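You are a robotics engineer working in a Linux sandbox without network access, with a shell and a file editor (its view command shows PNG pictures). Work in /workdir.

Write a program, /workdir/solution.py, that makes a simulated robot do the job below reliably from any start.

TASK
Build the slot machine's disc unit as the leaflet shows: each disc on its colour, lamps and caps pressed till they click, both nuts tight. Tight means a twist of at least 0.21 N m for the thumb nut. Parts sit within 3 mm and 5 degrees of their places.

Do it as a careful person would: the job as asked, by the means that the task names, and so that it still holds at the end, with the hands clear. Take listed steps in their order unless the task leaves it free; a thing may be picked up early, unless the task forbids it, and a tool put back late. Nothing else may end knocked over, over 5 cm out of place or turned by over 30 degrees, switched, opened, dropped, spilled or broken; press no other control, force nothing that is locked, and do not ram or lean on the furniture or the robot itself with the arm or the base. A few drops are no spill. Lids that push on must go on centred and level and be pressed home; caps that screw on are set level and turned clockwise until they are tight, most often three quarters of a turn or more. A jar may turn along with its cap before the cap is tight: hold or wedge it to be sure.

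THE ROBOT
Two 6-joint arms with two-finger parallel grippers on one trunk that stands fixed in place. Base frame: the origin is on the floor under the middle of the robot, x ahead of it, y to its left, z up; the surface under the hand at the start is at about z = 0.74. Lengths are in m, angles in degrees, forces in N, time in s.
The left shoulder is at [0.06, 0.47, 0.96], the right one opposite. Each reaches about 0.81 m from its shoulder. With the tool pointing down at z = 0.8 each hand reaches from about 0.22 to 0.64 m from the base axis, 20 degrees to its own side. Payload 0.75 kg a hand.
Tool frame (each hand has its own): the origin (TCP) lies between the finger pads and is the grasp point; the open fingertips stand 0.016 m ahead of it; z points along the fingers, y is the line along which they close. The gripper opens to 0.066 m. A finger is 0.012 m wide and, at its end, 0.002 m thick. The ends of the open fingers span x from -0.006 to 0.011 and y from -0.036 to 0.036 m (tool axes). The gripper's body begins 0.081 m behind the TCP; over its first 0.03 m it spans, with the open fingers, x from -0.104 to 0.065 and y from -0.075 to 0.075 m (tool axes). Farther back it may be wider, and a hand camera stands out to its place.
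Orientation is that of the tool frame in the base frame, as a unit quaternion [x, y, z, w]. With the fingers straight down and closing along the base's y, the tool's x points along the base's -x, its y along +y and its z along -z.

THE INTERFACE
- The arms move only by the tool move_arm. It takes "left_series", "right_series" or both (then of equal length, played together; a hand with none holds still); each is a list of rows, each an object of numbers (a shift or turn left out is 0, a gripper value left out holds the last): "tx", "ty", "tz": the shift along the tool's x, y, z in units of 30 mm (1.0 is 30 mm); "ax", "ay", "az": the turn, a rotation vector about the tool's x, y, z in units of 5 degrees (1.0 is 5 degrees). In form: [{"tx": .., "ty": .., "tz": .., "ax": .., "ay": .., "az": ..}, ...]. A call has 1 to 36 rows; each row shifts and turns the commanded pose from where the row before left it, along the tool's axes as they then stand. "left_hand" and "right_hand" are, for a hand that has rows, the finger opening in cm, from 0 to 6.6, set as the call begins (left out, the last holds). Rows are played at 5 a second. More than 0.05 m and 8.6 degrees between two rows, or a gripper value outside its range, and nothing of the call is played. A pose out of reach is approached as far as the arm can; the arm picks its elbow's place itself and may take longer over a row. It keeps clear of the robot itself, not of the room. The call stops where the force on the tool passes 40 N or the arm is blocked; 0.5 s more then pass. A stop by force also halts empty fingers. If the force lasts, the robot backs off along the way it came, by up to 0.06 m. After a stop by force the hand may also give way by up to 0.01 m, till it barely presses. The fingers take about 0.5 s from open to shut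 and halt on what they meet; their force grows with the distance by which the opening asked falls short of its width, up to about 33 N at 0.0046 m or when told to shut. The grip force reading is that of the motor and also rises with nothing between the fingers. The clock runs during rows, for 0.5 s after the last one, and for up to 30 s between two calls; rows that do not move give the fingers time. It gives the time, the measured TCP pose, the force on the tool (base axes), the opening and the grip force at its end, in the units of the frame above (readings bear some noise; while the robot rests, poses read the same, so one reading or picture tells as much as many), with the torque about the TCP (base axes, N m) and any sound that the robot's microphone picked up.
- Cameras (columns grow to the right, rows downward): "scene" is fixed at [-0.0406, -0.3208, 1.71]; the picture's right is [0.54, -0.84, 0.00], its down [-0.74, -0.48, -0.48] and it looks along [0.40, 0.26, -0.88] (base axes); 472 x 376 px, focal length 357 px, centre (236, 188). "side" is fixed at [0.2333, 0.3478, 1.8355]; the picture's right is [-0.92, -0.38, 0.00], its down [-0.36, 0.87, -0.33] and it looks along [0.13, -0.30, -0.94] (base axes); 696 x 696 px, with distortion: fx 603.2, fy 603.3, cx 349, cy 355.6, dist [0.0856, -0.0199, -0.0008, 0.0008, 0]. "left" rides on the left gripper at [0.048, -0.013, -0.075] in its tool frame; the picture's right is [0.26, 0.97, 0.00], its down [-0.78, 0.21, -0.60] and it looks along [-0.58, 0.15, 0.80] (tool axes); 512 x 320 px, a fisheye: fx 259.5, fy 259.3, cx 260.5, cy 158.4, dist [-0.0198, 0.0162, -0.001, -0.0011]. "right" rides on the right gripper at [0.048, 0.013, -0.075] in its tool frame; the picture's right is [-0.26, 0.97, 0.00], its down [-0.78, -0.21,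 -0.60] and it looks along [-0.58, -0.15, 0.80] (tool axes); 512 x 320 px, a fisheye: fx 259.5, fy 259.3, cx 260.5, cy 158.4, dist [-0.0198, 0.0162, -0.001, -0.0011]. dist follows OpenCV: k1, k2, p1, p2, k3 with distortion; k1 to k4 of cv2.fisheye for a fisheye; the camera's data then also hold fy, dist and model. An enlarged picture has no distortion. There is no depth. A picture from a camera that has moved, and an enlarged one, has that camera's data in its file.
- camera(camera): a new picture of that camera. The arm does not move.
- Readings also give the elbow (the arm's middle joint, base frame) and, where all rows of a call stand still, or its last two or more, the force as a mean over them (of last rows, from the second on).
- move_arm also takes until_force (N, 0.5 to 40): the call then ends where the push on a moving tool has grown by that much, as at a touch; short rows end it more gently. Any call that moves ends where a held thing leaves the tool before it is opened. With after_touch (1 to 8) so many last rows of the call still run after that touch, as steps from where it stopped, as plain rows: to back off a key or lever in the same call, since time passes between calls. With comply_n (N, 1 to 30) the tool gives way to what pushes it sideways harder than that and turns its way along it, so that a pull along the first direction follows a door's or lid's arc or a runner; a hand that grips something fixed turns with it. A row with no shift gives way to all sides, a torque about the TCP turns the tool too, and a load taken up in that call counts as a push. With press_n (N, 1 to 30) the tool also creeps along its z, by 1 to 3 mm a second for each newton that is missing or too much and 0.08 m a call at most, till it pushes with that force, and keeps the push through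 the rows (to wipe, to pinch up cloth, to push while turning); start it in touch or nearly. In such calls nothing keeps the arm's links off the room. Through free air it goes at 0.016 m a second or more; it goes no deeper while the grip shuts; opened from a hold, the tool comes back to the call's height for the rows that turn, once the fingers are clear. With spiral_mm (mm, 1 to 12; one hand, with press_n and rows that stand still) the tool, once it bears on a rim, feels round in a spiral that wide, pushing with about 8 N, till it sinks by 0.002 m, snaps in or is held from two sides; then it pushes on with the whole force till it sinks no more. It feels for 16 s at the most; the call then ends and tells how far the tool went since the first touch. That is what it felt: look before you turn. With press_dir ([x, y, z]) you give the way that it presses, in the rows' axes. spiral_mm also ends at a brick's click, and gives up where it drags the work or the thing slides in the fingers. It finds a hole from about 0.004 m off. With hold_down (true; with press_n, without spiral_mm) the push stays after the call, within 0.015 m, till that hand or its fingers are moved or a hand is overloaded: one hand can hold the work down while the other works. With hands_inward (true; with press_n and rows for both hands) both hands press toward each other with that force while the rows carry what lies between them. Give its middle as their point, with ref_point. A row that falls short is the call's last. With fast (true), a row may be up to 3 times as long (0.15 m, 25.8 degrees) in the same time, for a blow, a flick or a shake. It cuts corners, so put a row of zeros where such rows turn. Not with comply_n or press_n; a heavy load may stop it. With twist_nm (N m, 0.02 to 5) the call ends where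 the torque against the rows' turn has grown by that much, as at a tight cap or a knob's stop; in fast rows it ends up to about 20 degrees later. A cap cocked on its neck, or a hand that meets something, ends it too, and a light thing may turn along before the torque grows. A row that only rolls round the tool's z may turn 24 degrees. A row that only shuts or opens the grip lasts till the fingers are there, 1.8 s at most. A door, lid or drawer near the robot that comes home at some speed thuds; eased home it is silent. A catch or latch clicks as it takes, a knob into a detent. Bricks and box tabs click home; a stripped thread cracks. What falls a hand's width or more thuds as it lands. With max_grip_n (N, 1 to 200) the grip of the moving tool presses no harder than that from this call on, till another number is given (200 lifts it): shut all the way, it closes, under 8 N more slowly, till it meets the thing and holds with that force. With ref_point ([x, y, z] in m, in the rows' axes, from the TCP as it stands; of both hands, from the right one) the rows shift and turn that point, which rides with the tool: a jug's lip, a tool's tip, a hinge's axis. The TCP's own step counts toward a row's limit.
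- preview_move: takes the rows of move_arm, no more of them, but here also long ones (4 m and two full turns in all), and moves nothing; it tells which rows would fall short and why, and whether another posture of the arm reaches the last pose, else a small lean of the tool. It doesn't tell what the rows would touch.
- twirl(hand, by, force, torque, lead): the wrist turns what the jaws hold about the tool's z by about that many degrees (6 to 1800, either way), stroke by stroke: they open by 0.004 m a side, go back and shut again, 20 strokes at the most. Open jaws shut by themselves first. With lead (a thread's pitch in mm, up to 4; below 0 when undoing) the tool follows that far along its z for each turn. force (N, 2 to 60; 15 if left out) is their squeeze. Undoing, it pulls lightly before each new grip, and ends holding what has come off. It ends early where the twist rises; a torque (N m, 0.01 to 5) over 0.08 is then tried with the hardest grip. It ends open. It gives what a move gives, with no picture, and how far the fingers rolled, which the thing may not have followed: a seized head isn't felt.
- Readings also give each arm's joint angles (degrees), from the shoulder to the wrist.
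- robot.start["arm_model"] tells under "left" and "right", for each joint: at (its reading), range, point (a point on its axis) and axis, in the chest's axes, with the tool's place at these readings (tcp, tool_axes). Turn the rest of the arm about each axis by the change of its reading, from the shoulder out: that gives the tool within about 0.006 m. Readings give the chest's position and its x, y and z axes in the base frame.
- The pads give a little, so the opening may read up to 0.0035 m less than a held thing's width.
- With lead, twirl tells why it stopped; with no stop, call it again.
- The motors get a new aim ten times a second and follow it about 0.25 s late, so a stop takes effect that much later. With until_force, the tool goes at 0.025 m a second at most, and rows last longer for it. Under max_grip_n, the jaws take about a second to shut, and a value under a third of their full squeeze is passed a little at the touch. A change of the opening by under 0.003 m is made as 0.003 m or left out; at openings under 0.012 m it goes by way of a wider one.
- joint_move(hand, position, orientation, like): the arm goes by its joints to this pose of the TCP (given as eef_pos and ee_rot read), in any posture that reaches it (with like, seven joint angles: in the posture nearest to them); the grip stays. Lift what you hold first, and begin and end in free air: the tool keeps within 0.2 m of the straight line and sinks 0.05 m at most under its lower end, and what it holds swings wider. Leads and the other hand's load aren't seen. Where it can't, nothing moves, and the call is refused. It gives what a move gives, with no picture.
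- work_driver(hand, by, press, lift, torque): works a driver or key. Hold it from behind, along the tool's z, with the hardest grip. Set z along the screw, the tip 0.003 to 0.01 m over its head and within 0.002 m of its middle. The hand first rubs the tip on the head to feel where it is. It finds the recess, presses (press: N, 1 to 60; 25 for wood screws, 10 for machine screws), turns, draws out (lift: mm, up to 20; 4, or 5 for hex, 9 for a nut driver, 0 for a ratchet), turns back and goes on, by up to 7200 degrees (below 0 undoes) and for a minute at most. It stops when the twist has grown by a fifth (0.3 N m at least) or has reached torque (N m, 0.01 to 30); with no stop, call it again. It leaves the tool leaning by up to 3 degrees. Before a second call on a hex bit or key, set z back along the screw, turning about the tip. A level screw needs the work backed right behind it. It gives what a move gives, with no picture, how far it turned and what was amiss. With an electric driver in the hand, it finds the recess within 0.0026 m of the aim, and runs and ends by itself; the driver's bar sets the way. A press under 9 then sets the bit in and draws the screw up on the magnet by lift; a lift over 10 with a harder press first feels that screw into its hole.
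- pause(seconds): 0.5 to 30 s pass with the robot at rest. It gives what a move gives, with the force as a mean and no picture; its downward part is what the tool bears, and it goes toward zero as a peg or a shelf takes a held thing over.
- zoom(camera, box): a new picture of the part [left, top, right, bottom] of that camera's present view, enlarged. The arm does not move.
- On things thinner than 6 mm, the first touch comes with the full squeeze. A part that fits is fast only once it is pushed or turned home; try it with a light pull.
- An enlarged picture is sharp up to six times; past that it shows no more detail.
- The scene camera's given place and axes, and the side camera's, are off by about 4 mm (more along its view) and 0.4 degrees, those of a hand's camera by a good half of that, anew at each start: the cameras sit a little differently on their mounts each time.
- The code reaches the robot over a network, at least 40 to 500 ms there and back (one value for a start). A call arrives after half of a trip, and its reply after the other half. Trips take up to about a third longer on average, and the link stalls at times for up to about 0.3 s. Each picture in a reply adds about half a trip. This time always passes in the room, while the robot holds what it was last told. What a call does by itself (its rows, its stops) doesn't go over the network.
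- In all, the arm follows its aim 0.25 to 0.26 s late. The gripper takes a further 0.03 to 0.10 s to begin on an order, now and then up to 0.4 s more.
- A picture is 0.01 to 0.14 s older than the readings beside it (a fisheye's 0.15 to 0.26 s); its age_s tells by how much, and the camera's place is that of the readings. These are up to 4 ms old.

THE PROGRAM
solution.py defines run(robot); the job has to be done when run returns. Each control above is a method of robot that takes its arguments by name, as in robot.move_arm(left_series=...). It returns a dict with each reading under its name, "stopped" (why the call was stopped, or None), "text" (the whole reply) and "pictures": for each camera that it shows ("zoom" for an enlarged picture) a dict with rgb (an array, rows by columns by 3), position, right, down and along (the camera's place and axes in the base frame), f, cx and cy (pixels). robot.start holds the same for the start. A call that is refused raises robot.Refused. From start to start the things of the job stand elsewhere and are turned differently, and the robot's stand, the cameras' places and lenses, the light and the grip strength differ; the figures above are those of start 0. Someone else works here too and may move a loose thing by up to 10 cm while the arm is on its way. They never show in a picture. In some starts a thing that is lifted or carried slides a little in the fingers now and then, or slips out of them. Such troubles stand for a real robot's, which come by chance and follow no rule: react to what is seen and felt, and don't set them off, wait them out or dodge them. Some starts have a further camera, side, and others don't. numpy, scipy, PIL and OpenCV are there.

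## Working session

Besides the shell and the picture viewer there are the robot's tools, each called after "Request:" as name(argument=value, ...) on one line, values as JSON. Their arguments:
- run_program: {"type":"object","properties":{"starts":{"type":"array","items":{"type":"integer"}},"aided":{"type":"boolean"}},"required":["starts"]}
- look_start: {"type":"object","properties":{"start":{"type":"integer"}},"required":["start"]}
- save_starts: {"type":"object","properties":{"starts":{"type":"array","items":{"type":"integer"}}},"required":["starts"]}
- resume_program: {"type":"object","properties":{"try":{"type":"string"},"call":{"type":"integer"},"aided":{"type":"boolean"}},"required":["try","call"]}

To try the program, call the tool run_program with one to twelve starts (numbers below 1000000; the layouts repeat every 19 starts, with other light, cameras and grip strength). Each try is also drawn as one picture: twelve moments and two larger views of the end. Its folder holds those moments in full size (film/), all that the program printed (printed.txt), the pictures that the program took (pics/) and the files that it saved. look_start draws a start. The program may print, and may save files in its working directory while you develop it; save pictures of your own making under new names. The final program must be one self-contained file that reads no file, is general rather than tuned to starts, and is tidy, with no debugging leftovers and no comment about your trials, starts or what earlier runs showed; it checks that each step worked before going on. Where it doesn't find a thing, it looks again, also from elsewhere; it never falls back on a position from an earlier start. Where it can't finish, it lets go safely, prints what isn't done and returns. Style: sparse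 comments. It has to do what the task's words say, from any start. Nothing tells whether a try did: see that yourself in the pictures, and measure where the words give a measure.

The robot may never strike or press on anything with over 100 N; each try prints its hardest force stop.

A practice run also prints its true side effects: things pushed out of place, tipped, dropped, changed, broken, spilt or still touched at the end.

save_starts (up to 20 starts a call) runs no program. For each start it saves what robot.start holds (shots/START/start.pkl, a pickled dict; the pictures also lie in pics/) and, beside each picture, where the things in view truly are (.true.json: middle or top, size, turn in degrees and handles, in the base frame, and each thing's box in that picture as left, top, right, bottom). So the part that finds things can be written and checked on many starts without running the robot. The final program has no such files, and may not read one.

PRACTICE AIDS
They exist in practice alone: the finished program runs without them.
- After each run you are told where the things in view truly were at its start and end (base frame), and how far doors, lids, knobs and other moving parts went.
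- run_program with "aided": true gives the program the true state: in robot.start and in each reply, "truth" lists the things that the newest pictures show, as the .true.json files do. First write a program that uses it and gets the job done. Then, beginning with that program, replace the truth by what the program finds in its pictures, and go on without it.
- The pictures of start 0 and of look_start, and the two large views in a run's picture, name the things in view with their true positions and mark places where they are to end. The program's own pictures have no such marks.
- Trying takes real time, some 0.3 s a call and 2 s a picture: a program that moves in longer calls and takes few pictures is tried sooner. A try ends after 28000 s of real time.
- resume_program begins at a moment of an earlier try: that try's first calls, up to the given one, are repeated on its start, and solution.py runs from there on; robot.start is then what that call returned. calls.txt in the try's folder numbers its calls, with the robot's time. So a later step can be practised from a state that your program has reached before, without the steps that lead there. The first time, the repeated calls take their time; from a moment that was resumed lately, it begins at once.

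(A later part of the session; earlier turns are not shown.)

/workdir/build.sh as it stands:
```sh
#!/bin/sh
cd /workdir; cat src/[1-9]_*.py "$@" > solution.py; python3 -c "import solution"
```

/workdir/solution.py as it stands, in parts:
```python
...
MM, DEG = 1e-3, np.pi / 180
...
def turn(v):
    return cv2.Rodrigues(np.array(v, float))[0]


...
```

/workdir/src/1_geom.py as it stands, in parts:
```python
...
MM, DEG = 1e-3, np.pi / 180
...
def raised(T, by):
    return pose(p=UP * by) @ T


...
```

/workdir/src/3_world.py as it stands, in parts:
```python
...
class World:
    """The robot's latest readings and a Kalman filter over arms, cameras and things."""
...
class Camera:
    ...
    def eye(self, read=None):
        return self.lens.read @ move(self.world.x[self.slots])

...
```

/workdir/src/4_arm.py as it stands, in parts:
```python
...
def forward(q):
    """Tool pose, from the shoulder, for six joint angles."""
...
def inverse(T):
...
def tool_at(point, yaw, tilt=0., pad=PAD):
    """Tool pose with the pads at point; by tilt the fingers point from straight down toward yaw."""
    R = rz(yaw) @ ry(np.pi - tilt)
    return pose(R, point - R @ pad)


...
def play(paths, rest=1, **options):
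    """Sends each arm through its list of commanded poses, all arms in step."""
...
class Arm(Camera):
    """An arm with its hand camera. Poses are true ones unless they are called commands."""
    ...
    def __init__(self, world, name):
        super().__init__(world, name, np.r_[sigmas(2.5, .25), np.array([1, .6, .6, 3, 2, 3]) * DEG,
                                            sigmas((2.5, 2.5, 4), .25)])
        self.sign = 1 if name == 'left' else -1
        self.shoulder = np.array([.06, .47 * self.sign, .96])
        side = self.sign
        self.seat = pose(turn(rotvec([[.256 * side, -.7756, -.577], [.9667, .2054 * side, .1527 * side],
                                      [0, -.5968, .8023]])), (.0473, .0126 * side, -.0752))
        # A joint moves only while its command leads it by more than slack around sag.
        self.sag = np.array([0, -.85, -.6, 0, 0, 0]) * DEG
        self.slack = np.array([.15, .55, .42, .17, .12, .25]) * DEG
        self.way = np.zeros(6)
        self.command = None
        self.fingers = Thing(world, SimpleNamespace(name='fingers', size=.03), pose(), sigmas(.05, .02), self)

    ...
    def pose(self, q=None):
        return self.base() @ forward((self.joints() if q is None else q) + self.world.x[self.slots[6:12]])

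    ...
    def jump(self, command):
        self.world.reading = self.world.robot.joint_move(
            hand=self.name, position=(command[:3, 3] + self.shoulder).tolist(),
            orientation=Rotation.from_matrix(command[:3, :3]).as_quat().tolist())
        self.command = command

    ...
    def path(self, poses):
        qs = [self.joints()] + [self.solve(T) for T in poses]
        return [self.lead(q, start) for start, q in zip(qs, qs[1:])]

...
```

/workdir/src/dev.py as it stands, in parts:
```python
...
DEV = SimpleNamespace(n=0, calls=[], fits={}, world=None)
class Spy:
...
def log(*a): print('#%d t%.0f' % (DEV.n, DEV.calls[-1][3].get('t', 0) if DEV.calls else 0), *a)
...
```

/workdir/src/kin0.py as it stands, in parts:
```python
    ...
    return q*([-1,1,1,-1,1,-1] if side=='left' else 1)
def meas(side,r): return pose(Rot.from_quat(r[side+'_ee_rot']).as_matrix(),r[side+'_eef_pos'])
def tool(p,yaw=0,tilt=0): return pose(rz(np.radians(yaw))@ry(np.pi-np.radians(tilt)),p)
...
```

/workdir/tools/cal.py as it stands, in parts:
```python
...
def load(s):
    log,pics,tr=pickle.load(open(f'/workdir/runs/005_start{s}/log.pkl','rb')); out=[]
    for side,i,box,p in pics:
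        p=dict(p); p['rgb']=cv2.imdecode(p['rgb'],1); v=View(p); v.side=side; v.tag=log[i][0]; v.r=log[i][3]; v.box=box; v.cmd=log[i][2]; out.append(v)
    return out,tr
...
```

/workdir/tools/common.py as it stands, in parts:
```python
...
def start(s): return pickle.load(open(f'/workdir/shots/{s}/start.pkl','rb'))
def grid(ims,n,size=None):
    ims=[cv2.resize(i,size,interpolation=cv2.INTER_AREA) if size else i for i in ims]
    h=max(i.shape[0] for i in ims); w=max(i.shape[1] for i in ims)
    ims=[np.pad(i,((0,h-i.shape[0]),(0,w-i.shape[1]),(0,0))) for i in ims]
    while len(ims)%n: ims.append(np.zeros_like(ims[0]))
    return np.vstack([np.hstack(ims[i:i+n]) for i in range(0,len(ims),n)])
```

```bash
cd /workdir && cat src/dev.py tools/exp1.py tools/common.py
```

```text
import pickle, time, traceback
np.set_printoptions(precision=2, suppress=True, linewidth=200)
U = np.array([1e3] * 3 + [57.3] * 3)
DEV = SimpleNamespace(n=0, calls=[], fits={}, world=None)
class Spy:
    def __init__(s, robot): s.r = robot; s.start = robot.start; s.Refused = robot.Refused
    def __getattr__(s, name):
        def call(**k):
            try: r = getattr(s.r, name)(**k)
            except s.Refused as e: print('REFUSED', name, e); raise
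            DEV.n += 1
            DEV.truth = r.get('truth') or getattr(DEV, 'truth', None)
            odd = {a: b for a, b in r.items() if b and a not in ('text', 't', 'pictures', 'truth', 'taken') and not a.startswith(('left_', 'right_', 'chest')) and 'joints allow' not in a and 'times; it has' not in a}
            if odd: print('  #%d %s %s' % (DEV.n, name, odd))
            if name != 'zoom': DEV.calls.append((DEV.n, name, k, {a: b for a, b in r.items() if a not in ('pictures', 'text', 'truth')}))
            return r
        return call
def log(*a): print('#%d t%.0f' % (DEV.n, DEV.calls[-1][3].get('t', 0) if DEV.calls else 0), *a)
_match = World.match
def match(self, view, thing, doubt=None, blocked=True):
    f = _match(self, view, thing, doubt, blocked)
    if f.count:
        log('   fit', view.n, thing, '%.2f n%d s%.1f' % (f.score, f.count, f.surprise), f.x * U)
        if not hasattr(view, 'drawn'): view.drawn = np.ascontiguousarray((255 * (view.rgb[..., ::-1] / 255.) ** .8).astype(np.uint8))
        for p, g in zip(f.uv, f.good): cv2.circle(view.drawn, tuple(int(v) for v in np.rint(p.clip(-999, 999) * 8)), 4, (0, 255, 0) if g else (0, 0, 255), -1, cv2.LINE_AA, 3)
        cv2.imwrite('v%04d.jpg' % view.n, view.drawn)
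    else: log('   fit', view.n, thing, 'nothing', f.total)
    return f
World.match = match
_view = View.__init__
def view_init(self, *a): _view(self, *a); self.n = DEV.n
View.__init__ = view_init
_settle = Arm.settle
def settle(self, T, point=PAD, *a, **k):
    n = DEV.n; e0 = self.error(T, point); ok = _settle(self, T, point, *a, **k)
    log('   settle', self.name[0], DEV.n - n, ok, e0[:3] * 1e3, self.error(T, point) * U)
    return ok
Arm.settle = settle
if 'run' in globals():
    _run = run
    def run(robot):
        t = time.process_time()
        try: _run(Spy(robot))
        finally:
            pickle.dump(DEV.calls, open('calls.pkl', 'wb')); log('cpu', time.process_time() - t)
def run(robot):
    try: exp(Spy(robot))
    finally: pickle.dump(DEV.calls, open('calls.pkl', 'wb'))
def exp(robot):
    w = World(robot); L, R = Arm(w, 'left'), Arm(w, 'right'); side = Camera(w, 'scene')
    names = {'disc chassis': 'chassis', 'fruit disc': 'disc', 'window bar': 'bar', 'spacer': 'spacer', 'lamp': 'lamp', 'hub cap': 'cap', 'thumb nut': 'nut'}
    for t in robot.start['truth']:
        if t['name'] in names:
            k = names[t['name']]
            w.things.append(Thing(w, KINDS[k], pose(rz(t['yaw'] * DEG), [*t['centre'][:2], PLATE_Z if k == 'chassis' else t['foot_top_z'][0]]), sigmas((5, 5, .3), (.1, .1, 2 if k in ('chassis', 'bar') else .01))))
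    of = lambda k: [t for t in w.things if t.kind.name == k and not t.parent]
    ch = of('chassis')[0]
    home = lambda a: tool_at(np.array([.33, .42 * a.sign, 1.0]), -a.sign * .2)
    for a in (L, R): a.jump(pose(p=-a.shoulder) @ home(a))
    sg = -np.sign(ch.pose()[1, 0])
    for a in (L, R):
        for o in (.03, .066):
            a.grip(o); a.fingers.kind.shape = finger_shape(a['grip_width']); w.see(a.zoom((256, 120), 200), a.fingers, blocked=False)
        for x, z, dy, tilt in ((.13, .92, 0, .15), (.11, .87, .7, .3)):
            p = apply(ch.pose(), (-a.sign * sg * x, 0, 0)) - (.02, 0, 0); p[2] = z
            a.travel(tool_at(p, a.bearing(p), tilt) @ pose(rz(dy * a.sign))); w.see(a.glance(), ch)
        log(w.x[a.slots[6:12]] / DEG, w.x[a.slots[12:]] * U)
        a.travel(home(a))
    def pick(a, t, tilt, pad=PAD):
        k = t.kind
        G = lambda: tool_at(t.place() + UP * k.hold, a.bearing(t.place()), tilt, pad)
        a.travel(raised(G(), .04), opening=k.width + .018)
        w.see(a.look_at(t.place(), k.radius + .025), t)
        a.go(raised(G(), .018)); a.settle(raised(G(), .018), mm=(1.5, 1.5, 4), deg=1)
        a.go(raised(G(), .003)); a.settle(G(), mm=(.6, .6, .8))
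        w.see(a.look_at(t.place() + UP * k.hold, k.radius + .015), t); a.settle(G(), mm=(.6, .6, .8))
        a.grip(0, 8, 6); log('soft', a['grip_width'], a['grasp_force']); a.grip(0); log('hard', a['grip_width'], a['grasp_force'])
        t.attach(a, sigmas(.7, (1.5, 1.5, .01))); log('held', t.local()[:3, 3] / MM, t.local()[:3, 2] / DEG)
        a.go(raised(a.pose(), .04))
        w.see(a.look_at(t.place() + UP * k.hold, k.radius + .015), t); log('held', t.local()[:3, 3] / MM, t.local()[:3, 2] / DEG)
    def rel(t): return (inv(ch.pose()) @ t.pose())
    def state(a, t, tag):
        log(tag, rel(t)[:3, 3] / MM, rel(t)[:2, 2] / DEG, 'F', a['force'], 'M', a['moment'], 'lag', a.lag() / DEG, 'w', a['grip_width'] * 1e3)
    def both(a, t):
        v = a.glance(220 if t.kind.name != 'disc' else 320); w.see(v, ch); w.see(v, t, sigmas(.7, (1.5, 1.5, 0))); log('held', t.local()[:3, 3] / MM, t.local()[:3, 2] / DEG)
    def put(a, t, x, y, top, seat, tilt):
        def G(z):
            p = apply(ch.pose(), np.array([x, y, z]) * MM); H = t.local()
            Rt = tool_at(p, a.bearing(p), tilt)[:3, :3]; Rt = swing(Rt @ H[:3, 2], ch.pose()[:3, 2]) @ Rt
            return pose(Rt, p - Rt @ H[:3, 3])
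        foot = lambda: t.local()[:3, 3]
        a.travel(G(top + 20)); both(a, t)
        a.go(G(top + 7)); a.settle(G(top + 4), foot(), (.7, .7, 1.5)); both(a, t)
        a.settle(G(top + 1.5), foot()); state(a, t, 'above')
        for z in [top - 2] + list(np.linspace(top - 5, seat, int((top - 5 - seat) / 8) + 2)):
            a.settle(G(z), foot(), tries=1); state(a, t, 'down %.1f' % z)
        both(a, t); state(a, t, 'seen')
    def press(a, t):
        for n in (6, 14, 22, 30):
            r = w.reading = robot.move_arm(**{a.name + '_series': [{}] * 12}, press_n=n, press_dir=(-a.pose()[2, :3]).tolist()); state(a, t, 'press %d' % n)
            if n == 14 or 'click' in r['text']: both(a, t); state(a, t, 'seen')
            if 'click' in r['text']: break
        a.resync(); state(a, t, 'resync')
    def leave(a, t):
        t.attach(ch, sigmas(1, (1.5, 1.5, .01))); a.grip(t.kind.width + .012); a.go(raised(a.pose(), .04)); both(a, t); state(a, t, 'left')
    near = lambda k, a: min(of(k), key=lambda t: abs(norm(t.place() - a.shoulder) - .45))
    t = near('lamp', R); pick(R, t, .15); put(R, t, 110 * sg, PIN_Y, PIN_TOP, 2, .15); press(R, t); leave(R, t); R.travel(home(R))
    t = near('disc', L); pick(L, t, .3); put(L, t, 0, AXLE_Y, AXLE_TOP, 11, .3); leave(L, t); L.travel(home(L))
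    t = near('cap', R); pick(R, t, .4); put(R, t, 0, AXLE_Y, AXLE_TOP, 42, .4); press(R, t); leave(R, t)
    t = near('spacer', R); pick(R, t, 0); put(R, t, 185 * sg, PIN_Y, STUD_TOP, 0, 0); leave(R, t)
    t = near('nut', R); pick(R, t, 0, PAD * (0, 1, 1)); put(R, t, 185 * sg, PIN_Y, STUD_TOP, 40, 0)
    for i in range(3):
        r = w.reading = robot.twirl(hand='right', by=720, force=20, torque=.3, lead=1.25); state(R, t, 'twirl'); both(R, t); state(R, t, 'seen')
    R.resync(); leave(R, t); R.travel(home(R))
import json,pickle,glob,numpy as np,cv2
def truth(s):
    seen=[]
    for f in sorted(glob.glob(f'/workdir/shots/{s}/pics/*.true.json')):
        for t in json.load(open(f))['things']:
            if not any(u['name']==t['name'] and np.allclose(u['centre'],t['centre'],atol=.002) for u in seen): seen.append(t)
    return seen
def start(s): return pickle.load(open(f'/workdir/shots/{s}/start.pkl','rb'))
def grid(ims,n,size=None):
    ims=[cv2.resize(i,size,interpolation=cv2.INTER_AREA) if size else i for i in ims]
    h=max(i.shape[0] for i in ims); w=max(i.shape[1] for i in ims)
    ims=[np.pad(i,((0,h-i.shape[0]),(0,w-i.shape[1]),(0,0))) for i in ims]
    while len(ims)%n: ims.append(np.zeros_like(ims[0]))
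    return np.vstack([np.hstack(ims[i:i+n]) for i in range(0,len(ims),n)])
```

```bash
cd /workdir && ls runs/006_start17 runs/006_start17/film && python3 -c "
import sys; sys.path.insert(0,'tools')
from common import *
ims=[cv2.imread('runs/006_start17/v%04d.jpg'%n) for n in (34,39,41,48,121,128)]
cv2.imwrite('/tmp/a.jpg',grid(ims,3))
"; grep -v "stops so far" runs/006_start17/printed.txt | cut -c1-170 | sed -n 1,75p
```

```text
runs/006_start17:
calls.pkl
calls.txt
film
film.png
pics
printed.txt
solution.py
v0004.jpg
v0006.jpg
v0008.jpg
v0010.jpg
v0013.jpg
v0015.jpg
v0017.jpg
v0019.jpg
v0022.jpg
v0034.jpg
v0039.jpg
v0041.jpg
v0048.jpg
v0060.jpg
v0063.jpg
v0069.jpg
v0072.jpg
v0076.jpg
v0080.jpg
v0082.jpg
v0085.jpg
v0102.jpg
v0105.jpg
v0108.jpg
v0115.jpg
v0119.jpg
v0121.jpg
v0128.jpg
v0140.jpg
v0143.jpg
v0149.jpg
v0151.jpg
v0160.jpg
v0164.jpg
v0166.jpg
v0169.jpg
v0183.jpg
v0186.jpg
v0188.jpg
v0199.jpg
v0211.jpg
v0213.jpg
v0216.jpg
v0228.jpg
v0230.jpg
v0232.jpg
v0234.jpg
v0238.jpg

runs/006_start17/film:
00_0s.png
01_25s.png
02_44s.png
03_66s.png
04_85s.png
05_113s.png
06_134s.png
07_173s.png
08_203s.png
09_251s.png
10_295s.png
11_523s.png
#4 t5    fit 4 fingers 1.00 n101 s2.0 [ 0.93  0.41  1.27  0.37 -0.11 -0.39]
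#6 t7    fit 6 fingers 1.00 n85 s2.4 [-0.11  0.08  0.57  0.06  0.    0.13]
#8 t10    fit 8 chassis 0.81 n500 s2.2 [-7.84 -9.79 -4.41 -3.57  0.    2.61]
#10 t14    fit 10 chassis 0.80 n701 s2.5 [ 1.19  0.43  0.56  0.14 -0.02 -0.06]
#10 t14 [-0.61 -0.19  0.61  1.12 -1.54  2.03] [-0.53  0.28 -1.24  0.    0.2   0.52]
#13 t19    fit 13 fingers 0.98 n101 s1.6 [-0.04 -0.02 -4.46 -0.06 -0.15  0.25]
#15 t21    fit 15 fingers 0.96 n77 s1.8 [-0.05 -0.06  0.42 -0.03  0.04 -0.1 ]
#17 t25    fit 17 chassis 0.70 n523 s2.0 [ -7.68 -10.49   4.5   -1.43   2.3   -0.49]
#19 t28    fit 19 chassis 0.95 n773 s1.4 [ 0.22  0.51 -0.55 -0.08 -0.08 -0.04]
#19 t28 [ 0.26  0.07 -0.13 -1.39  1.32  1.13] [ 0.41 -2.68  3.81  0.25 -0.01 -0.17]
#22 t35    fit 22 lamp 0.98 n99 s1.1 [ 1.23 -2.89  0.91 -0.03 -0.02 -0.08]
#24 t38    settle r 1 True [-0.46  1.84 -0.61] [ 0.17  0.16 -0.2   0.01 -0.08 -0.13]
#33 t48    settle r 8 False [-0.43 -0.21 -3.22] [-1.54 -0.63 -0.26  0.1  -0.07 -0.52]
#34 t48    fit 34 lamp 0.83 n10 s0.6 [ 0.17 -0.07 -0.01  0.01 -0.01 -0.  ]
#35 t50    settle r 1 True [-1.54 -0.63 -0.26] [-0.06  0.41  0.06  0.42 -0.59 -0.26]
#36 t53 soft 0.0145 5.7
#37 t54 hard 0.0138 31.6
#37 t54 held [ 4.98  0.44 22.33] [ -8.01  -0.22 -56.73]
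#39 t56    fit 39 lamp 0.53 n8 s1.5 [ 0.52  0.81  0.39  0.4  -0.81 -0.04]
#39 t56 held [ 4.98  0.44 22.33] [ -8.01  -0.22 -56.73]
#41 t60    fit 41 chassis 0.55 n247 s1.5 [-0.18 -0.08  0.49  0.01  0.02 -0.03]
#41 t60    fit 41 lamp 0.75 n48 s0.4 [ 0.24 -0.36  0.09 -0.14 -0.26  0.  ]
#41 t60 held [ 5.36  0.41 22.23] [ -8.27  -0.07 -56.7 ]
#47 t66    settle r 5 True [ 2.57  1.27 -0.63] [-0.38  0.36 -0.78  0.18 -0.33 -0.13]
#48 t66    fit 48 chassis 0.48 n179 s1.6 [-0.09  0.24  0.21  0.08 -0.07 -0.01]
#48 t66    fit 48 lamp 0.80 n51 s0.9 [ 0.54 -0.09  0.5  -0.04  0.13 -0.  ]
#48 t66 held [ 5.57  0.   21.82] [ -8.23  -0.2  -56.7 ]
#56 t75    settle r 8 False [-0.54  0.81 -3.66] [ 0.52 -1.06  0.32  0.08 -1.19 -0.39]
#56 t75 above [109.04 -32.05  10.98] [-0.29  1.16] F [-2.9 -2.5  1.5] M [-0.05  0.02 -0.05] lag [-0.34 -0.7  -0.61  0.1  -0.14 -0.34] w 13.799999999999999
#57 t76    settle r 1 False [ 0.52 -1.06 -3.18] [-1.95 -0.96 -3.07  0.13 -0.78 -0.25]
#57 t76 down 7.8 [108.71 -29.59  10.87] [-0.26  0.75] F [-2.2 -1.6  2.8] M [-0.06  0.12  0.02] lag [-0.27 -0.42 -0.42 -0.04 -0.3   0.21] w 13.799999999999999
#58 t78    settle r 1 False [-1.95 -0.96 -6.07] [-2.17 -1.26 -6.04 -0.09 -0.9  -0.02]
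#58 t78 down 4.8 [108.38 -29.44  10.84] [-0.07  0.9 ] F [-5.2 -5.1  9.3] M [-0.09 -0.06  0.12] lag [-0.18  0.27 -0.42  0.17 -0.28  0.21] w 13.799999999999999
#59 t79    settle r 1 False [-2.17 -1.26 -8.84] [-4.12 -4.47 -6.38 -0.52 -0.86  0.17]
#59 t79 down 2.0 [104.88 -28.08   8.38] [0.36 0.94] F [-1.9 -1.3 13.6] M [-0.16  0.1  -0.08] lag [-0.14  0.63  0.22  0.15 -0.16 -0.47] w 13.799999999999999
#60 t79    fit 60 chassis 0.53 n225 s1.3 [-0.25 -0.1   0.03  0.06 -0.02  0.  ]
#60 t79    fit 60 lamp 0.46 n33 s1.6 [ 0.65 -1.15  0.37  0.22  0.08 -0.  ]
#60 t79 held [ 5.57  0.   21.82] [ -8.23  -0.2  -56.7 ]
#60 t79 seen [104.88 -28.08   8.38] [0.36 0.94] F [-1.9 -1.3 13.6] M [-0.16  0.1  -0.08] lag [-0.14  0.63  0.22  0.15 -0.16 -0.47] w 13.799999999999999
#61 t82 press 6 [105.84 -28.81   7.52] [0.06 1.15] F [0.2 2.6 7.6] M [-0.07  0.09 -0.11] lag [-0.15  0.52  0.27  0.11 -0.47 -0.51] w 13.799999999999999
#62 t85 press 14 [104.07 -28.05   4.06] [0.52 0.92] F [-2.4 -2.4 14.4] M [-0.14 -0.22 -0.05] lag [-0.15  0.13  0.16  0.04  0.53 -0.29] w 13.799999999999999
#63 t85    fit 63 chassis 0.47 n181 s1.4 [-0.14  0.38 -0.15  0.08 -0.03 -0.02]
#63 t85    fit 63 lamp 0.45 n30 s2.5 [ 1.18 -1.45  0.38  1.42  0.74 -0.01]
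#63 t85 held [ 5.57  0.   21.82] [ -8.23  -0.2  -56.7 ]
#63 t85 seen [104.07 -28.05   4.06] [0.52 0.92] F [-2.4 -2.4 14.4] M [-0.14 -0.22 -0.05] lag [-0.15  0.13  0.16  0.04  0.53 -0.29] w 13.799999999999999
#64 t88 press 22 [102.99 -27.71   3.45] [0.56 0.65] F [-6.2 -6.1 22.8] M [-0.43 -0.55 -0.13] lag [-0.27 -0.02  0.29  0.32  0.72 -0.42] w 13.799999999999999
#65 t92 press 30 [ 96.62 -24.8   -2.65] [2.02 0.04] F [-7.8 -9.6 34.1] M [-0.42  0.49  0.1 ] lag [-0.24 -0.92  0.44 -0.01  3.06  0.02] w 13.799999999999999
#66 t92 resync [ 96.47 -25.1   -2.17] [2.22 0.19] F [1.3 2.3 4.2] M [ 0.04  0.02 -0.04] lag [-0.13 -0.81 -0.05 -0.29 -0.02  0.04] w 13.799999999999999
#69 t96    fit 69 chassis 0.67 n419 s2.4 [ 0.43  0.1   0.58  0.08 -0.06  0.05]
#69 t96    fit 69 lamp 0.13 n7 s2.6 [ 1.88  2.    1.01 -1.56  1.56  0.02]
#69 t96 held [ 96.23 -25.25  -2.71] [ 2.25  0.22 57.25]
#69 t96 left [ 96.23 -25.25  -2.71] [2.25 0.22] F [ 2.2  1.1 -3.6] M [0.01 0.02 0.04] lag [-0.15 -1.88 -0.81 -0.04 -0.19  0.41] w 26.700000000000003
#72 t104    fit 72 disc 0.06 n28 s3.4 [-5.94 16.55  0.45  0.06 -0.1   0.03]
#73 t106    settle l 0 True [-0.67  0.65 -1.15] [-0.67  0.65 -1.15  0.03  0.28  0.16]
#75 t108    settle l 1 True [-0.39  0.71 -3.2 ] [-0.18  0.53  0.07 -0.05  0.03 -0.06]
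#76 t108    fit 76 disc 0.11 n34 s3.9 [17.15  8.32 -1.58  0.02 -0.01  0.16]
#76 t108    settle l 0 True [-0.18  0.53  0.07] [-0.18  0.53  0.07 -0.05  0.03 -0.06]
#77 t113 soft 0.0 0.0
#78 t114 hard 0.0 0.1
#78 t114 held [ 9.39 -2.28 32.86] [-16.78   0.18 -54.78]
#80 t116    fit 80 disc 0.07 n16 s1.4 [-2.68 -3.05  1.35 -0.55 -0.09 -0.03]
#80 t116 held [ 9.39 -2.28 32.86] [-16.78   0.18 -54.78]
#82 t120    fit 82 chassis 0.88 n109 s1.6 [-0.41  0.24  0.11  0.03  0.05  0.09]
#82 t120    fit 82 disc 0.12 n43 s6.1 [18.86  5.22 -4.59  6.83  2.84  0.15]
#82 t120 held [ 9.32 -2.18 32.7 ] [-16.82   0.16 -54.77]
#84 t122    settle l 1 True [ 2.24 -0.88  1.28] [ 0.46 -0.57  1.24 -0.08 -0.41  0.02]
#85 t122    fit 85 chassis 0.89 n101 s1.2 [ 0.01  0.36 -0.08  0.03  0.01  0.03]
#85 t122    fit 85 disc 0.13 n46 s5.1 [22.39  8.99 -2.45  3.66  1.23  0.2 ]
#85 t122 held [ 9.29 -2.13 32.75] [-16.83   0.15 -54.77]
#93 t132    settle l 8 False [ 0.56 -0.57 -1.25] [-0.13  1.47  1.6   0.06  0.   -0.4 ]
#93 t132 above [ 1.42  3.03 50.2 ] [-0.06 -0.01] F [-0.4  0.7  1.5] M [ 0.09  0.02 -0.05] lag [-0.26 -0.73 -0.58 -0.06 -0.03 -0.  ] w 0.0
#94 t133    settle l 1 False [-0.13  1.47 -1.9 ] [ 0.96  0.13 -1.26 -0.3  -0.2  -0.31]
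#94 t133 down 48.3 [ 0.29  1.73 49.57] [0.26 0.25] F [-2.6  4.5  1.5] M [-0.08  0.03  0.08] lag [-0.24 -0.51 -0.64  0.21 -0.07  0.51] w 0.0
#95 t134    settle l 1 False [ 0.96  0.13 -4.26] [-0.17  0.63 -1.08 -0.29  0.09  0.44]
#95 t134 down 45.3 [ 0.59  2.93 46.38] [ 0.3  -0.04] F [-1.   1.3  1.3] M [0.05 0.11 0.07] lag [-0.29 -0.38 -0.72  0.46  0.01 -0.18] w 0.0
```

View /tmp/a.jpg

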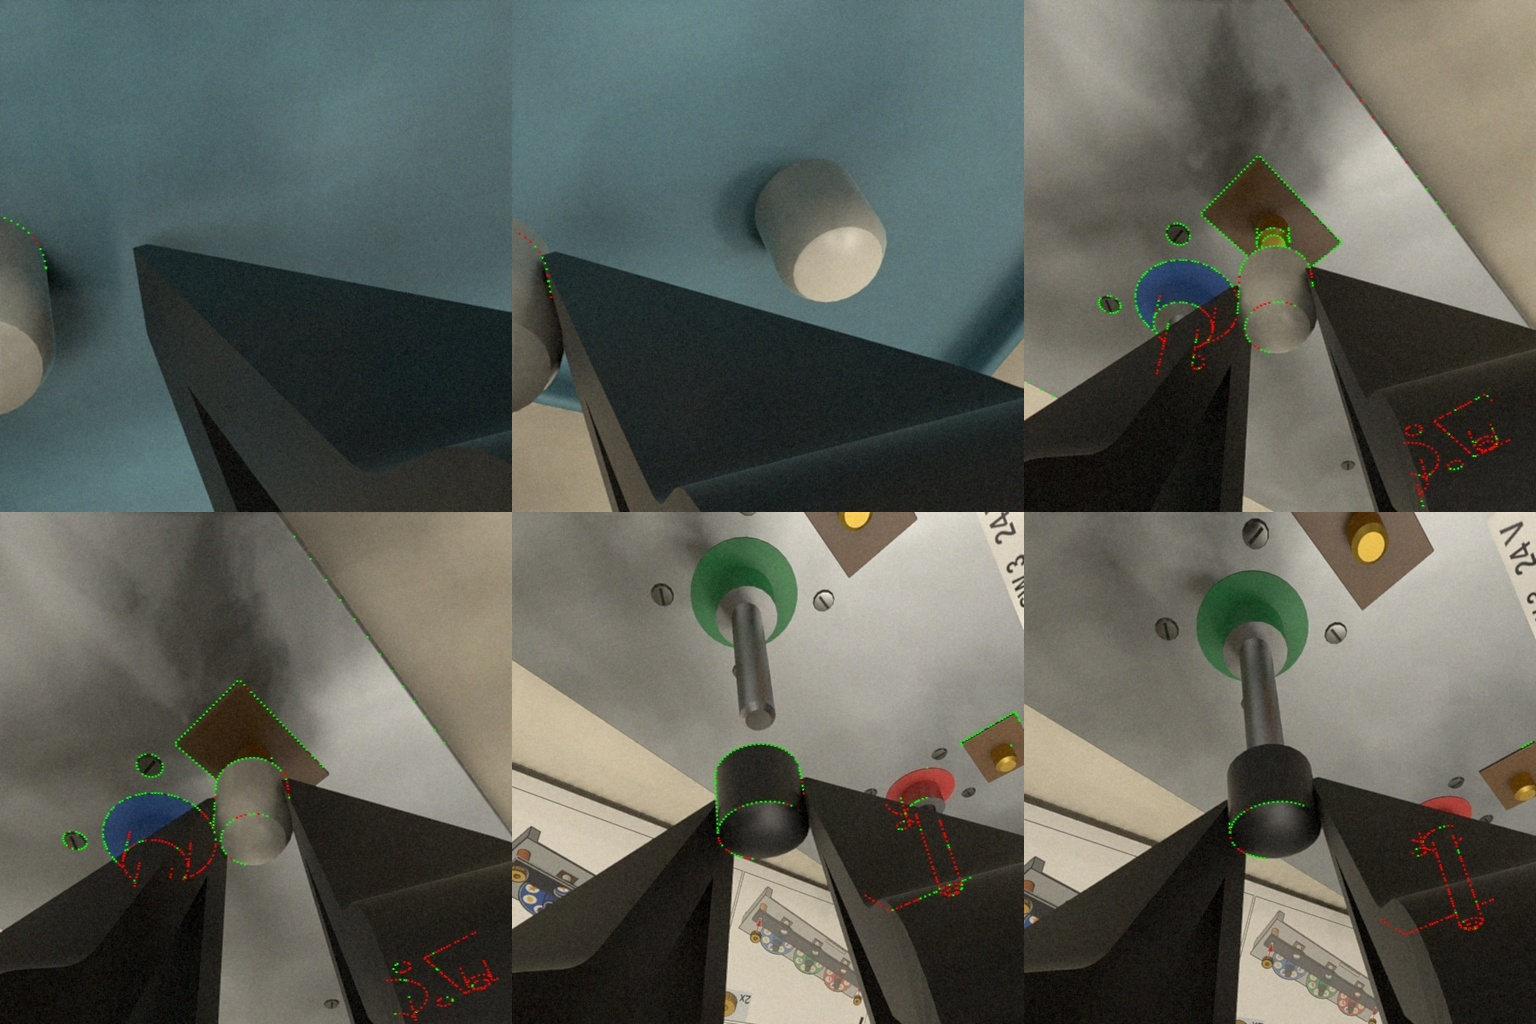

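View /workdir/start0/pics/000_side.png

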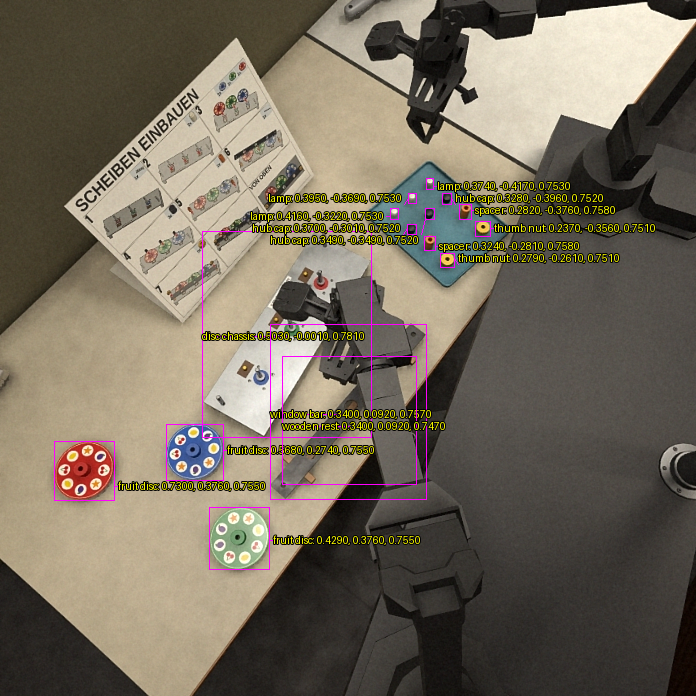

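```bash
cd /workdir && sed -i 's/(.0473, .0126 \* side, -.0752)/(.0473, -.0126 * side, -.0752)/' src/4_arm.py && sed -i "s/and 'times; it has' not in a}/and 'times; it has' not in a and 'stops so far' not in a}/" src/dev.py && ./build.sh && cat > tools/lag.py <<'E'
import sys,pickle; sys.path.insert(0,'/workdir')
from solution import *
np.set_printoptions(precision=2,suppress=True,linewidth=220,sign=' ',floatmode='fixed')
def replay(path):
    calls=pickle.load(open(path,'rb')); cmd={}; out=[]
    for n,name,k,r in calls:
        for h in ('left','right'):
            sh=np.array([.06,.47 if h=='left' else -.47,.96]); used=False; traj=[]
            if name=='joint_move' and k['hand']==h:
                cmd[h]=pose(Rotation.from_quat(k['orientation']).as_matrix(),k['position']-sh); used=True
            if name=='move_arm' and h+'_series' in k:
                used=True
                for row in k[h+'_series']:
                    g=lambda s: np.array([row.get(s+c,0) for c in 'xyz'])
                    cmd[h]=cmd[h]@pose(turn(g('a')*5*DEG),g('t')*.03); traj.append(inverse(cmd[h]))
            if used:
                q=inverse(pose(Rotation.from_quat(r[h+'_ee_rot']).as_matrix(),r[h+'_eef_pos']-sh))
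                out.append(SimpleNamespace(n=n,h=h,name=name,c=inverse(cmd[h]),q=q,r=r,k=k,traj=np.array(traj)))
    return out
if __name__=='__main__':
    o=replay(sys.argv[1]); a,b=int(sys.argv[2]),int(sys.argv[3]); last={}
    for s in o:
        p=last.get(s.h)
        if p and a<=s.n<=b: print(s.n,s.h[0],len(s.traj),'dc',(s.c-p.c)/DEG,'dq',(s.q-p.q)/DEG,'lag',(s.c-s.q)/DEG)
        last[s.h]=s
E
python3 tools/lag.py runs/006_start17/calls.pkl 23 57; python3 tools/lag.py runs/006_start17/calls.pkl 83 96; python3 -c "
import pickle
c=pickle.load(open('runs/006_start17/calls.pkl','rb')); print(c[20][3])"
```

```text
23 r 3 dc [ 0.23  2.75  1.20 -0.34 -4.01  0.35] dq [ 0.03  2.73  1.20 -0.49 -4.00  0.01] lag [ 0.33 -0.22  0.10 -0.01 -0.62  0.43]
24 r 2 dc [ 0.18  0.09  0.00  0.44 -0.13  0.29] dq [ 0.16  0.04  0.05  0.36 -0.12  0.11] lag [ 0.36 -0.17  0.05  0.08 -0.63  0.61]
25 r 3 dc [-0.21  2.22  0.17 -0.34 -2.39 -0.28] dq [ 0.02  2.20  0.38 -0.03 -3.04 -0.01] lag [ 0.12 -0.15 -0.16 -0.24  0.01  0.34]
26 r 2 dc [-0.00  0.49  0.00 -0.05 -0.42  0.22] dq [-0.04  0.58 -0.02  0.04 -0.56 -0.08] lag [ 0.16 -0.23 -0.14 -0.33  0.16  0.65]
27 r 2 dc [ 0.00  0.00  0.00  0.00  0.17  0.20] dq [ 0.03  0.16 -0.02 -0.17  0.44  0.66] lag [ 0.13 -0.39 -0.12 -0.15 -0.12  0.19]
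28 r 2 dc [ 0.00 -0.00  0.00  0.00 -0.47 -0.70] dq [-0.02  0.01 -0.07 -0.07 -0.16  0.04] lag [ 0.15 -0.40 -0.05 -0.08 -0.43 -0.55]
29 r 2 dc [-0.00  0.00  0.00  0.43 -0.10 -0.47] dq [ 0.02 -0.01  0.12  0.00 -0.45 -0.58] lag [ 0.13 -0.39 -0.17  0.34 -0.08 -0.45]
30 r 2 dc [-0.00  0.00 -0.00  0.21  0.20 -0.00] dq [ 0.03  0.01 -0.00  0.71 -0.06 -0.35] lag [ 0.10 -0.40 -0.16 -0.16  0.17 -0.09]
31 r 2 dc [-0.00 -0.00  0.00 -0.76  0.16  0.88] dq [ 0.02  0.00  0.14 -1.25  0.06  1.11] lag [ 0.08 -0.40 -0.30  0.33  0.27 -0.33]
32 r 2 dc [ 0.00 -0.00 -1.19  0.55  1.18 -0.51] dq [-0.03  0.01 -0.60  0.95  1.33 -0.61] lag [ 0.11 -0.41 -0.89 -0.07  0.12 -0.24]
33 r 2 dc [ 0.00  0.00 -0.14 -0.41  0.00  0.00] dq [ 0.01  0.01 -0.22 -0.27 -0.22 -0.46] lag [ 0.10 -0.42 -0.80 -0.21  0.34  0.23]
35 r 2 dc [ 0.00 -0.00  0.00 -0.07  0.42  0.65] dq [ 0.02  0.06 -0.11 -0.37  0.65  0.58] lag [ 0.08 -0.48 -0.69  0.09  0.10  0.29]
36 r 6 dc [ 0.00  0.00  0.00  0.00  0.00  0.00] dq [-0.01 -0.01  0.03  0.19 -0.04  0.17] lag [ 0.09 -0.47 -0.72 -0.10  0.14  0.12]
37 r 4 dc [ 0.00  0.00  0.00  0.00  0.00  0.00] dq [ 0.03 -0.03  0.07 -0.27 -0.14  0.14] lag [ 0.06 -0.44 -0.79  0.16  0.28 -0.02]
38 r 4 dc [ 0.05 -6.85 -0.73  0.18  6.46 -0.28] dq [-0.08 -5.53 -1.10  0.56  6.81 -0.58] lag [ 0.20 -1.76 -0.42 -0.22 -0.07  0.28]
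40 r 15 dc [ 32.57  14.14 -26.97  -0.39  14.51   0.65] dq [ 32.91  12.71 -27.05  -0.58  14.34   0.88] lag [-0.15 -0.33 -0.34 -0.03  0.09  0.05]
42 r 3 dc [-0.34  1.29  0.80  0.56 -2.16 -0.78] dq [ 0.06  1.38  0.65 -0.20 -2.08  0.16] lag [-0.55 -0.42 -0.18  0.72  0.01 -0.89]
43 r 2 dc [-0.31  0.12  0.00  0.50 -0.77 -0.63] dq [-0.35  0.39 -0.06  0.78 -0.31 -0.84] lag [-0.51 -0.69 -0.12  0.44 -0.45 -0.69]
44 r 2 dc [ 0.00  0.00  0.00 -0.47 -0.56 -0.00] dq [ 0.01  0.02 -0.02 -0.56 -0.68 -0.06] lag [-0.51 -0.71 -0.09  0.53 -0.34 -0.63]
45 r 2 dc [ 0.00  0.00  0.00  0.43  0.38  0.00] dq [-0.04 -0.01  0.19  0.48 -0.22 -0.10] lag [-0.47 -0.71 -0.28  0.48  0.26 -0.53]
46 r 2 dc [ 0.00  0.00 -1.13 -0.00  1.14 -0.00] dq [-0.11 -0.02 -0.47  0.18  1.31 -0.21] lag [-0.36 -0.69 -0.95  0.30  0.09 -0.33]
47 r 2 dc [-0.00  0.00 -0.26  0.19 -0.00 -0.00] dq [ 0.03  0.02 -0.44 -0.08  0.31  0.08] lag [-0.39 -0.71 -0.77  0.57 -0.22 -0.41]
49 r 2 dc [-0.00  0.50  0.00  0.29 -0.45 -0.10] dq [-0.03  0.20  0.01  0.60 -0.56  0.10] lag [-0.36 -0.41 -0.78  0.25 -0.12 -0.60]
50 r 2 dc [ 0.00  0.23 -0.00 -0.39  0.23 -0.28] dq [-0.07  0.18 -0.12  0.13  0.05 -0.56] lag [-0.29 -0.36 -0.66 -0.27  0.07 -0.32]
51 r 2 dc [ 0.00  0.11  0.00 -0.13  0.21  0.00] dq [ 0.00  0.31 -0.12 -0.23  0.53 -0.06] lag [-0.29 -0.55 -0.54 -0.17 -0.25 -0.27]
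52 r 2 dc [ 0.00  0.00 -0.00  0.00 -0.32  0.55] dq [-0.00 -0.01  0.10 -0.12 -0.56  0.17] lag [-0.29 -0.54 -0.64 -0.05 -0.01  0.11]
53 r 2 dc [-0.00  0.00 -0.29  0.38  0.63 -0.00] dq [-0.01  0.16 -0.37  0.01  0.83  0.15] lag [-0.28 -0.70 -0.56  0.32 -0.22 -0.04]
54 r 2 dc [ 0.00 -0.00 -0.14  0.22  0.00 -0.52] dq [ 0.01  0.04 -0.07  0.19  0.09 -0.01] lag [-0.29 -0.74 -0.63  0.35 -0.31 -0.56]
55 r 2 dc [-0.00  0.00 -0.12 -0.00 -0.00 -0.17] dq [-0.03 -0.04 -0.15  0.08  0.04 -0.07] lag [-0.26 -0.69 -0.60  0.27 -0.35 -0.66]
56 r 2 dc [-0.00 -0.00  0.00  0.00  0.16 -0.18] dq [ 0.08  0.01  0.01  0.17 -0.05 -0.49] lag [-0.34 -0.70 -0.61  0.10 -0.14 -0.34]
57 r 2 dc [ 0.00  0.41  0.00 -0.60 -0.32  0.87] dq [-0.07  0.12 -0.18 -0.47 -0.16  0.32] lag [-0.27 -0.42 -0.42 -0.04 -0.30  0.21]
83 l 3 dc [-0.13  0.80  0.43  0.36 -1.91 -0.36] dq [-0.02  0.96  0.14  0.07 -1.57  0.04] lag [-0.16 -0.53 -0.67  0.25 -0.35 -0.44]
84 l 2 dc [ 0.00  0.00 -0.00  0.38 -0.55 -0.48] dq [ 0.00  0.08 -0.10  0.36 -0.25 -0.52] lag [-0.16 -0.61 -0.58  0.28 -0.64 -0.40]
86 l 2 dc [ 0.00  0.23  0.00 -0.00 -0.30  0.00] dq [ 0.03  0.21  0.01  0.01 -0.58  0.20] lag [-0.20 -0.59 -0.59  0.27 -0.36 -0.59]
87 l 2 dc [ 0.00  0.00  0.00 -0.00  0.39 -0.18] dq [ 0.01 -0.07  0.15  0.13  0.07 -0.46] lag [-0.21 -0.52 -0.74  0.14 -0.04 -0.32]
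88 l 2 dc [-0.16  0.00  0.00  0.22 -0.00 -0.00] dq [ 0.01  0.01 -0.03 -0.00  0.01  0.01] lag [-0.38 -0.53 -0.71  0.36 -0.05 -0.32]
89 l 2 dc [-0.17  0.00  0.00  0.22 -0.00 -0.00] dq [-0.19  0.06 -0.03  0.39 -0.14 -0.11] lag [-0.35 -0.59 -0.68  0.20  0.09 -0.21]
90 l 2 dc [ 0.00  0.00  0.00  0.00  0.13 -0.07] dq [ 0.00  0.00  0.00  0.00  0.00  0.00] lag [-0.35 -0.59 -0.68  0.20  0.22 -0.29]
91 l 2 dc [ 0.00  0.00 -0.00  0.00  0.13 -0.07] dq [ 0.00  0.03 -0.05  0.00  0.02  0.00] lag [-0.35 -0.62 -0.63  0.20  0.33 -0.36]
92 l 2 dc [ 0.00  0.00 -0.00 -0.00  0.17 -0.08] dq [-0.11 -0.03  0.15  0.37  0.39 -0.33] lag [-0.24 -0.59 -0.78 -0.17  0.11 -0.11]
93 l 2 dc [-0.00  0.00 -0.00 -0.29 -0.65  0.00] dq [ 0.02  0.13 -0.20 -0.40 -0.51 -0.11] lag [-0.26 -0.73 -0.58 -0.06 -0.03 -0.00]
94 l 2 dc [-0.00  0.21  0.00  0.33  0.32  0.56] dq [-0.02 -0.01  0.05  0.06  0.37  0.05] lag [-0.24 -0.51 -0.64  0.21 -0.07  0.51]
95 l 2 dc [ 0.00  0.46  0.00  0.22 -0.52  0.16] dq [ 0.05  0.33  0.08 -0.03 -0.61  0.85] lag [-0.29 -0.38 -0.72  0.46  0.01 -0.18]
96 l 2 dc [-0.00  0.82  0.00  0.08 -0.41 -0.64] dq [-0.08  1.07 -0.06  0.36 -0.24 -0.29] lag [-0.21 -0.63 -0.66  0.19 -0.15 -0.54]
{'stopped': None, 't': 44.9, 'left_eef_pos': [0.3339, 0.4186, 1.0156], 'left_ee_rot': [0.078, 0.997, -0.01, -0.008], 'left_force': [4.5, -0.9, 1.4], 'left_moment': [-0.04, -0.04, -0.07], 'left_grip_width': 0.066, 'left_grasp_force': 0.0, 'left_joint angles': [9.8, -13.8, 0.0, 113.5, 1.2, 81.2, 0.6], 'left_elbow': [0.046, 0.4719, 1.2661], 'right_eef_pos': [0.4382, -0.3428, 0.7662], 'right_ee_rot': [-0.158, 0.983, 0.021, 0.088], 'right_force': [0.5, 0.2, 1.5], 'right_moment': [0.01, -0.07, -0.03], 'right_grip_width': 0.0329, 'right_grasp_force': 0.0, 'right_joint angles': [18.2, 25.9, 0.0, 117.5, 1.8, 26.3, -1.7], 'right_elbow':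 [0.2359, -0.4119, 1.204], "right joints allow a turn about the tool's z of": [170.0, -170.0], 'chest position': [0.0001, 0.0, 0.9601], 'chest axes': [[1.0, 0.0, 0.0], [0.0, 1.0, 0.0], [0.0, 0.0, 1.0]]}
```

```bash
cd /workdir && cat > tools/exp2.py <<'E'
def run(robot):
    try: exp(Spy(robot))
    finally: pickle.dump(DEV.calls, open('calls.pkl', 'wb'))
def exp(robot):
    w = World(robot); L, R = Arm(w, 'left'), Arm(w, 'right')
    mode = MODES[np.argmin([norm(np.array(robot.start['left_eef_pos']) - m[0]) for m in MODES])][1]
    T0 = {L: pose(p=-L.shoulder) @ tool_at(np.array([.46, .5, .86]), .3, 0), R: pose(p=-R.shoulder) @ tool_at(np.array([.66, -.5, .86]), 0, .25)}
    for a in (L, R): a.jump(raised(T0[a], .06))
    play({a: [T0[a]] for a in T0}, 3)
    log(mode)
    rng = np.random.default_rng(0)
    if mode == 'ramp':
        for ax in np.eye(3):
            for sg in (1, -1):
                for i in range(18): play({a: [pose(p=ax * sg * .5 * MM) @ a.command] for a in T0}, 0)
                w.reading = robot.pause(seconds=1)
    if mode == 'repeat':
        for n in (3, 12, 28):
            for i in range(9):
                d = pose(p=np.r_[rng.normal(0, .001, 2), 0] * (i > 3))
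                play({a: [d @ raised(T0[a], z) for z in [.02, .02] + list(np.linspace(.02, 0, n + 1))] for a in T0}, 0)
                if i % 4 == 0: play({a: [] for a in T0}, 3)
    if mode == 'gauss':
        for amp, n, per in ((1.6, 10, 1), (2.5, 16, 1), (1.8, 10, 2), (1.2, 8, 1)):
            for i in range(10):
                d = pose(p=rng.normal(0, .002, 3))
                sl = np.array([.3, .55, .45, .4, .4, .5]) * DEG
                play({a: [forward(inverse(d @ T0[a]) + sl * amp * (1 - k / n) * (-1) ** k) for k in range(n + 1) for _ in range(per)] for a in T0}, 1)
E
python3 - <<'E' >> tools/exp2.py
import sys; sys.path.insert(0,'tools')
from common import *
print('MODES =',[(list(start(s)['left_eef_pos']),m) for s,m in ((1,'ramp'),(2,'repeat'),(3,'gauss'))])
E
./build.sh src/dev.py tools/exp2.py; tail -1 tools/exp2.py
```

```text
MODES = [([0.3409, 0.093, 1.0383], 'ramp'), ([0.3455, 0.0695, 0.9652], 'repeat'), ([0.3925, 0.1416, 0.9653], 'gauss')]
```

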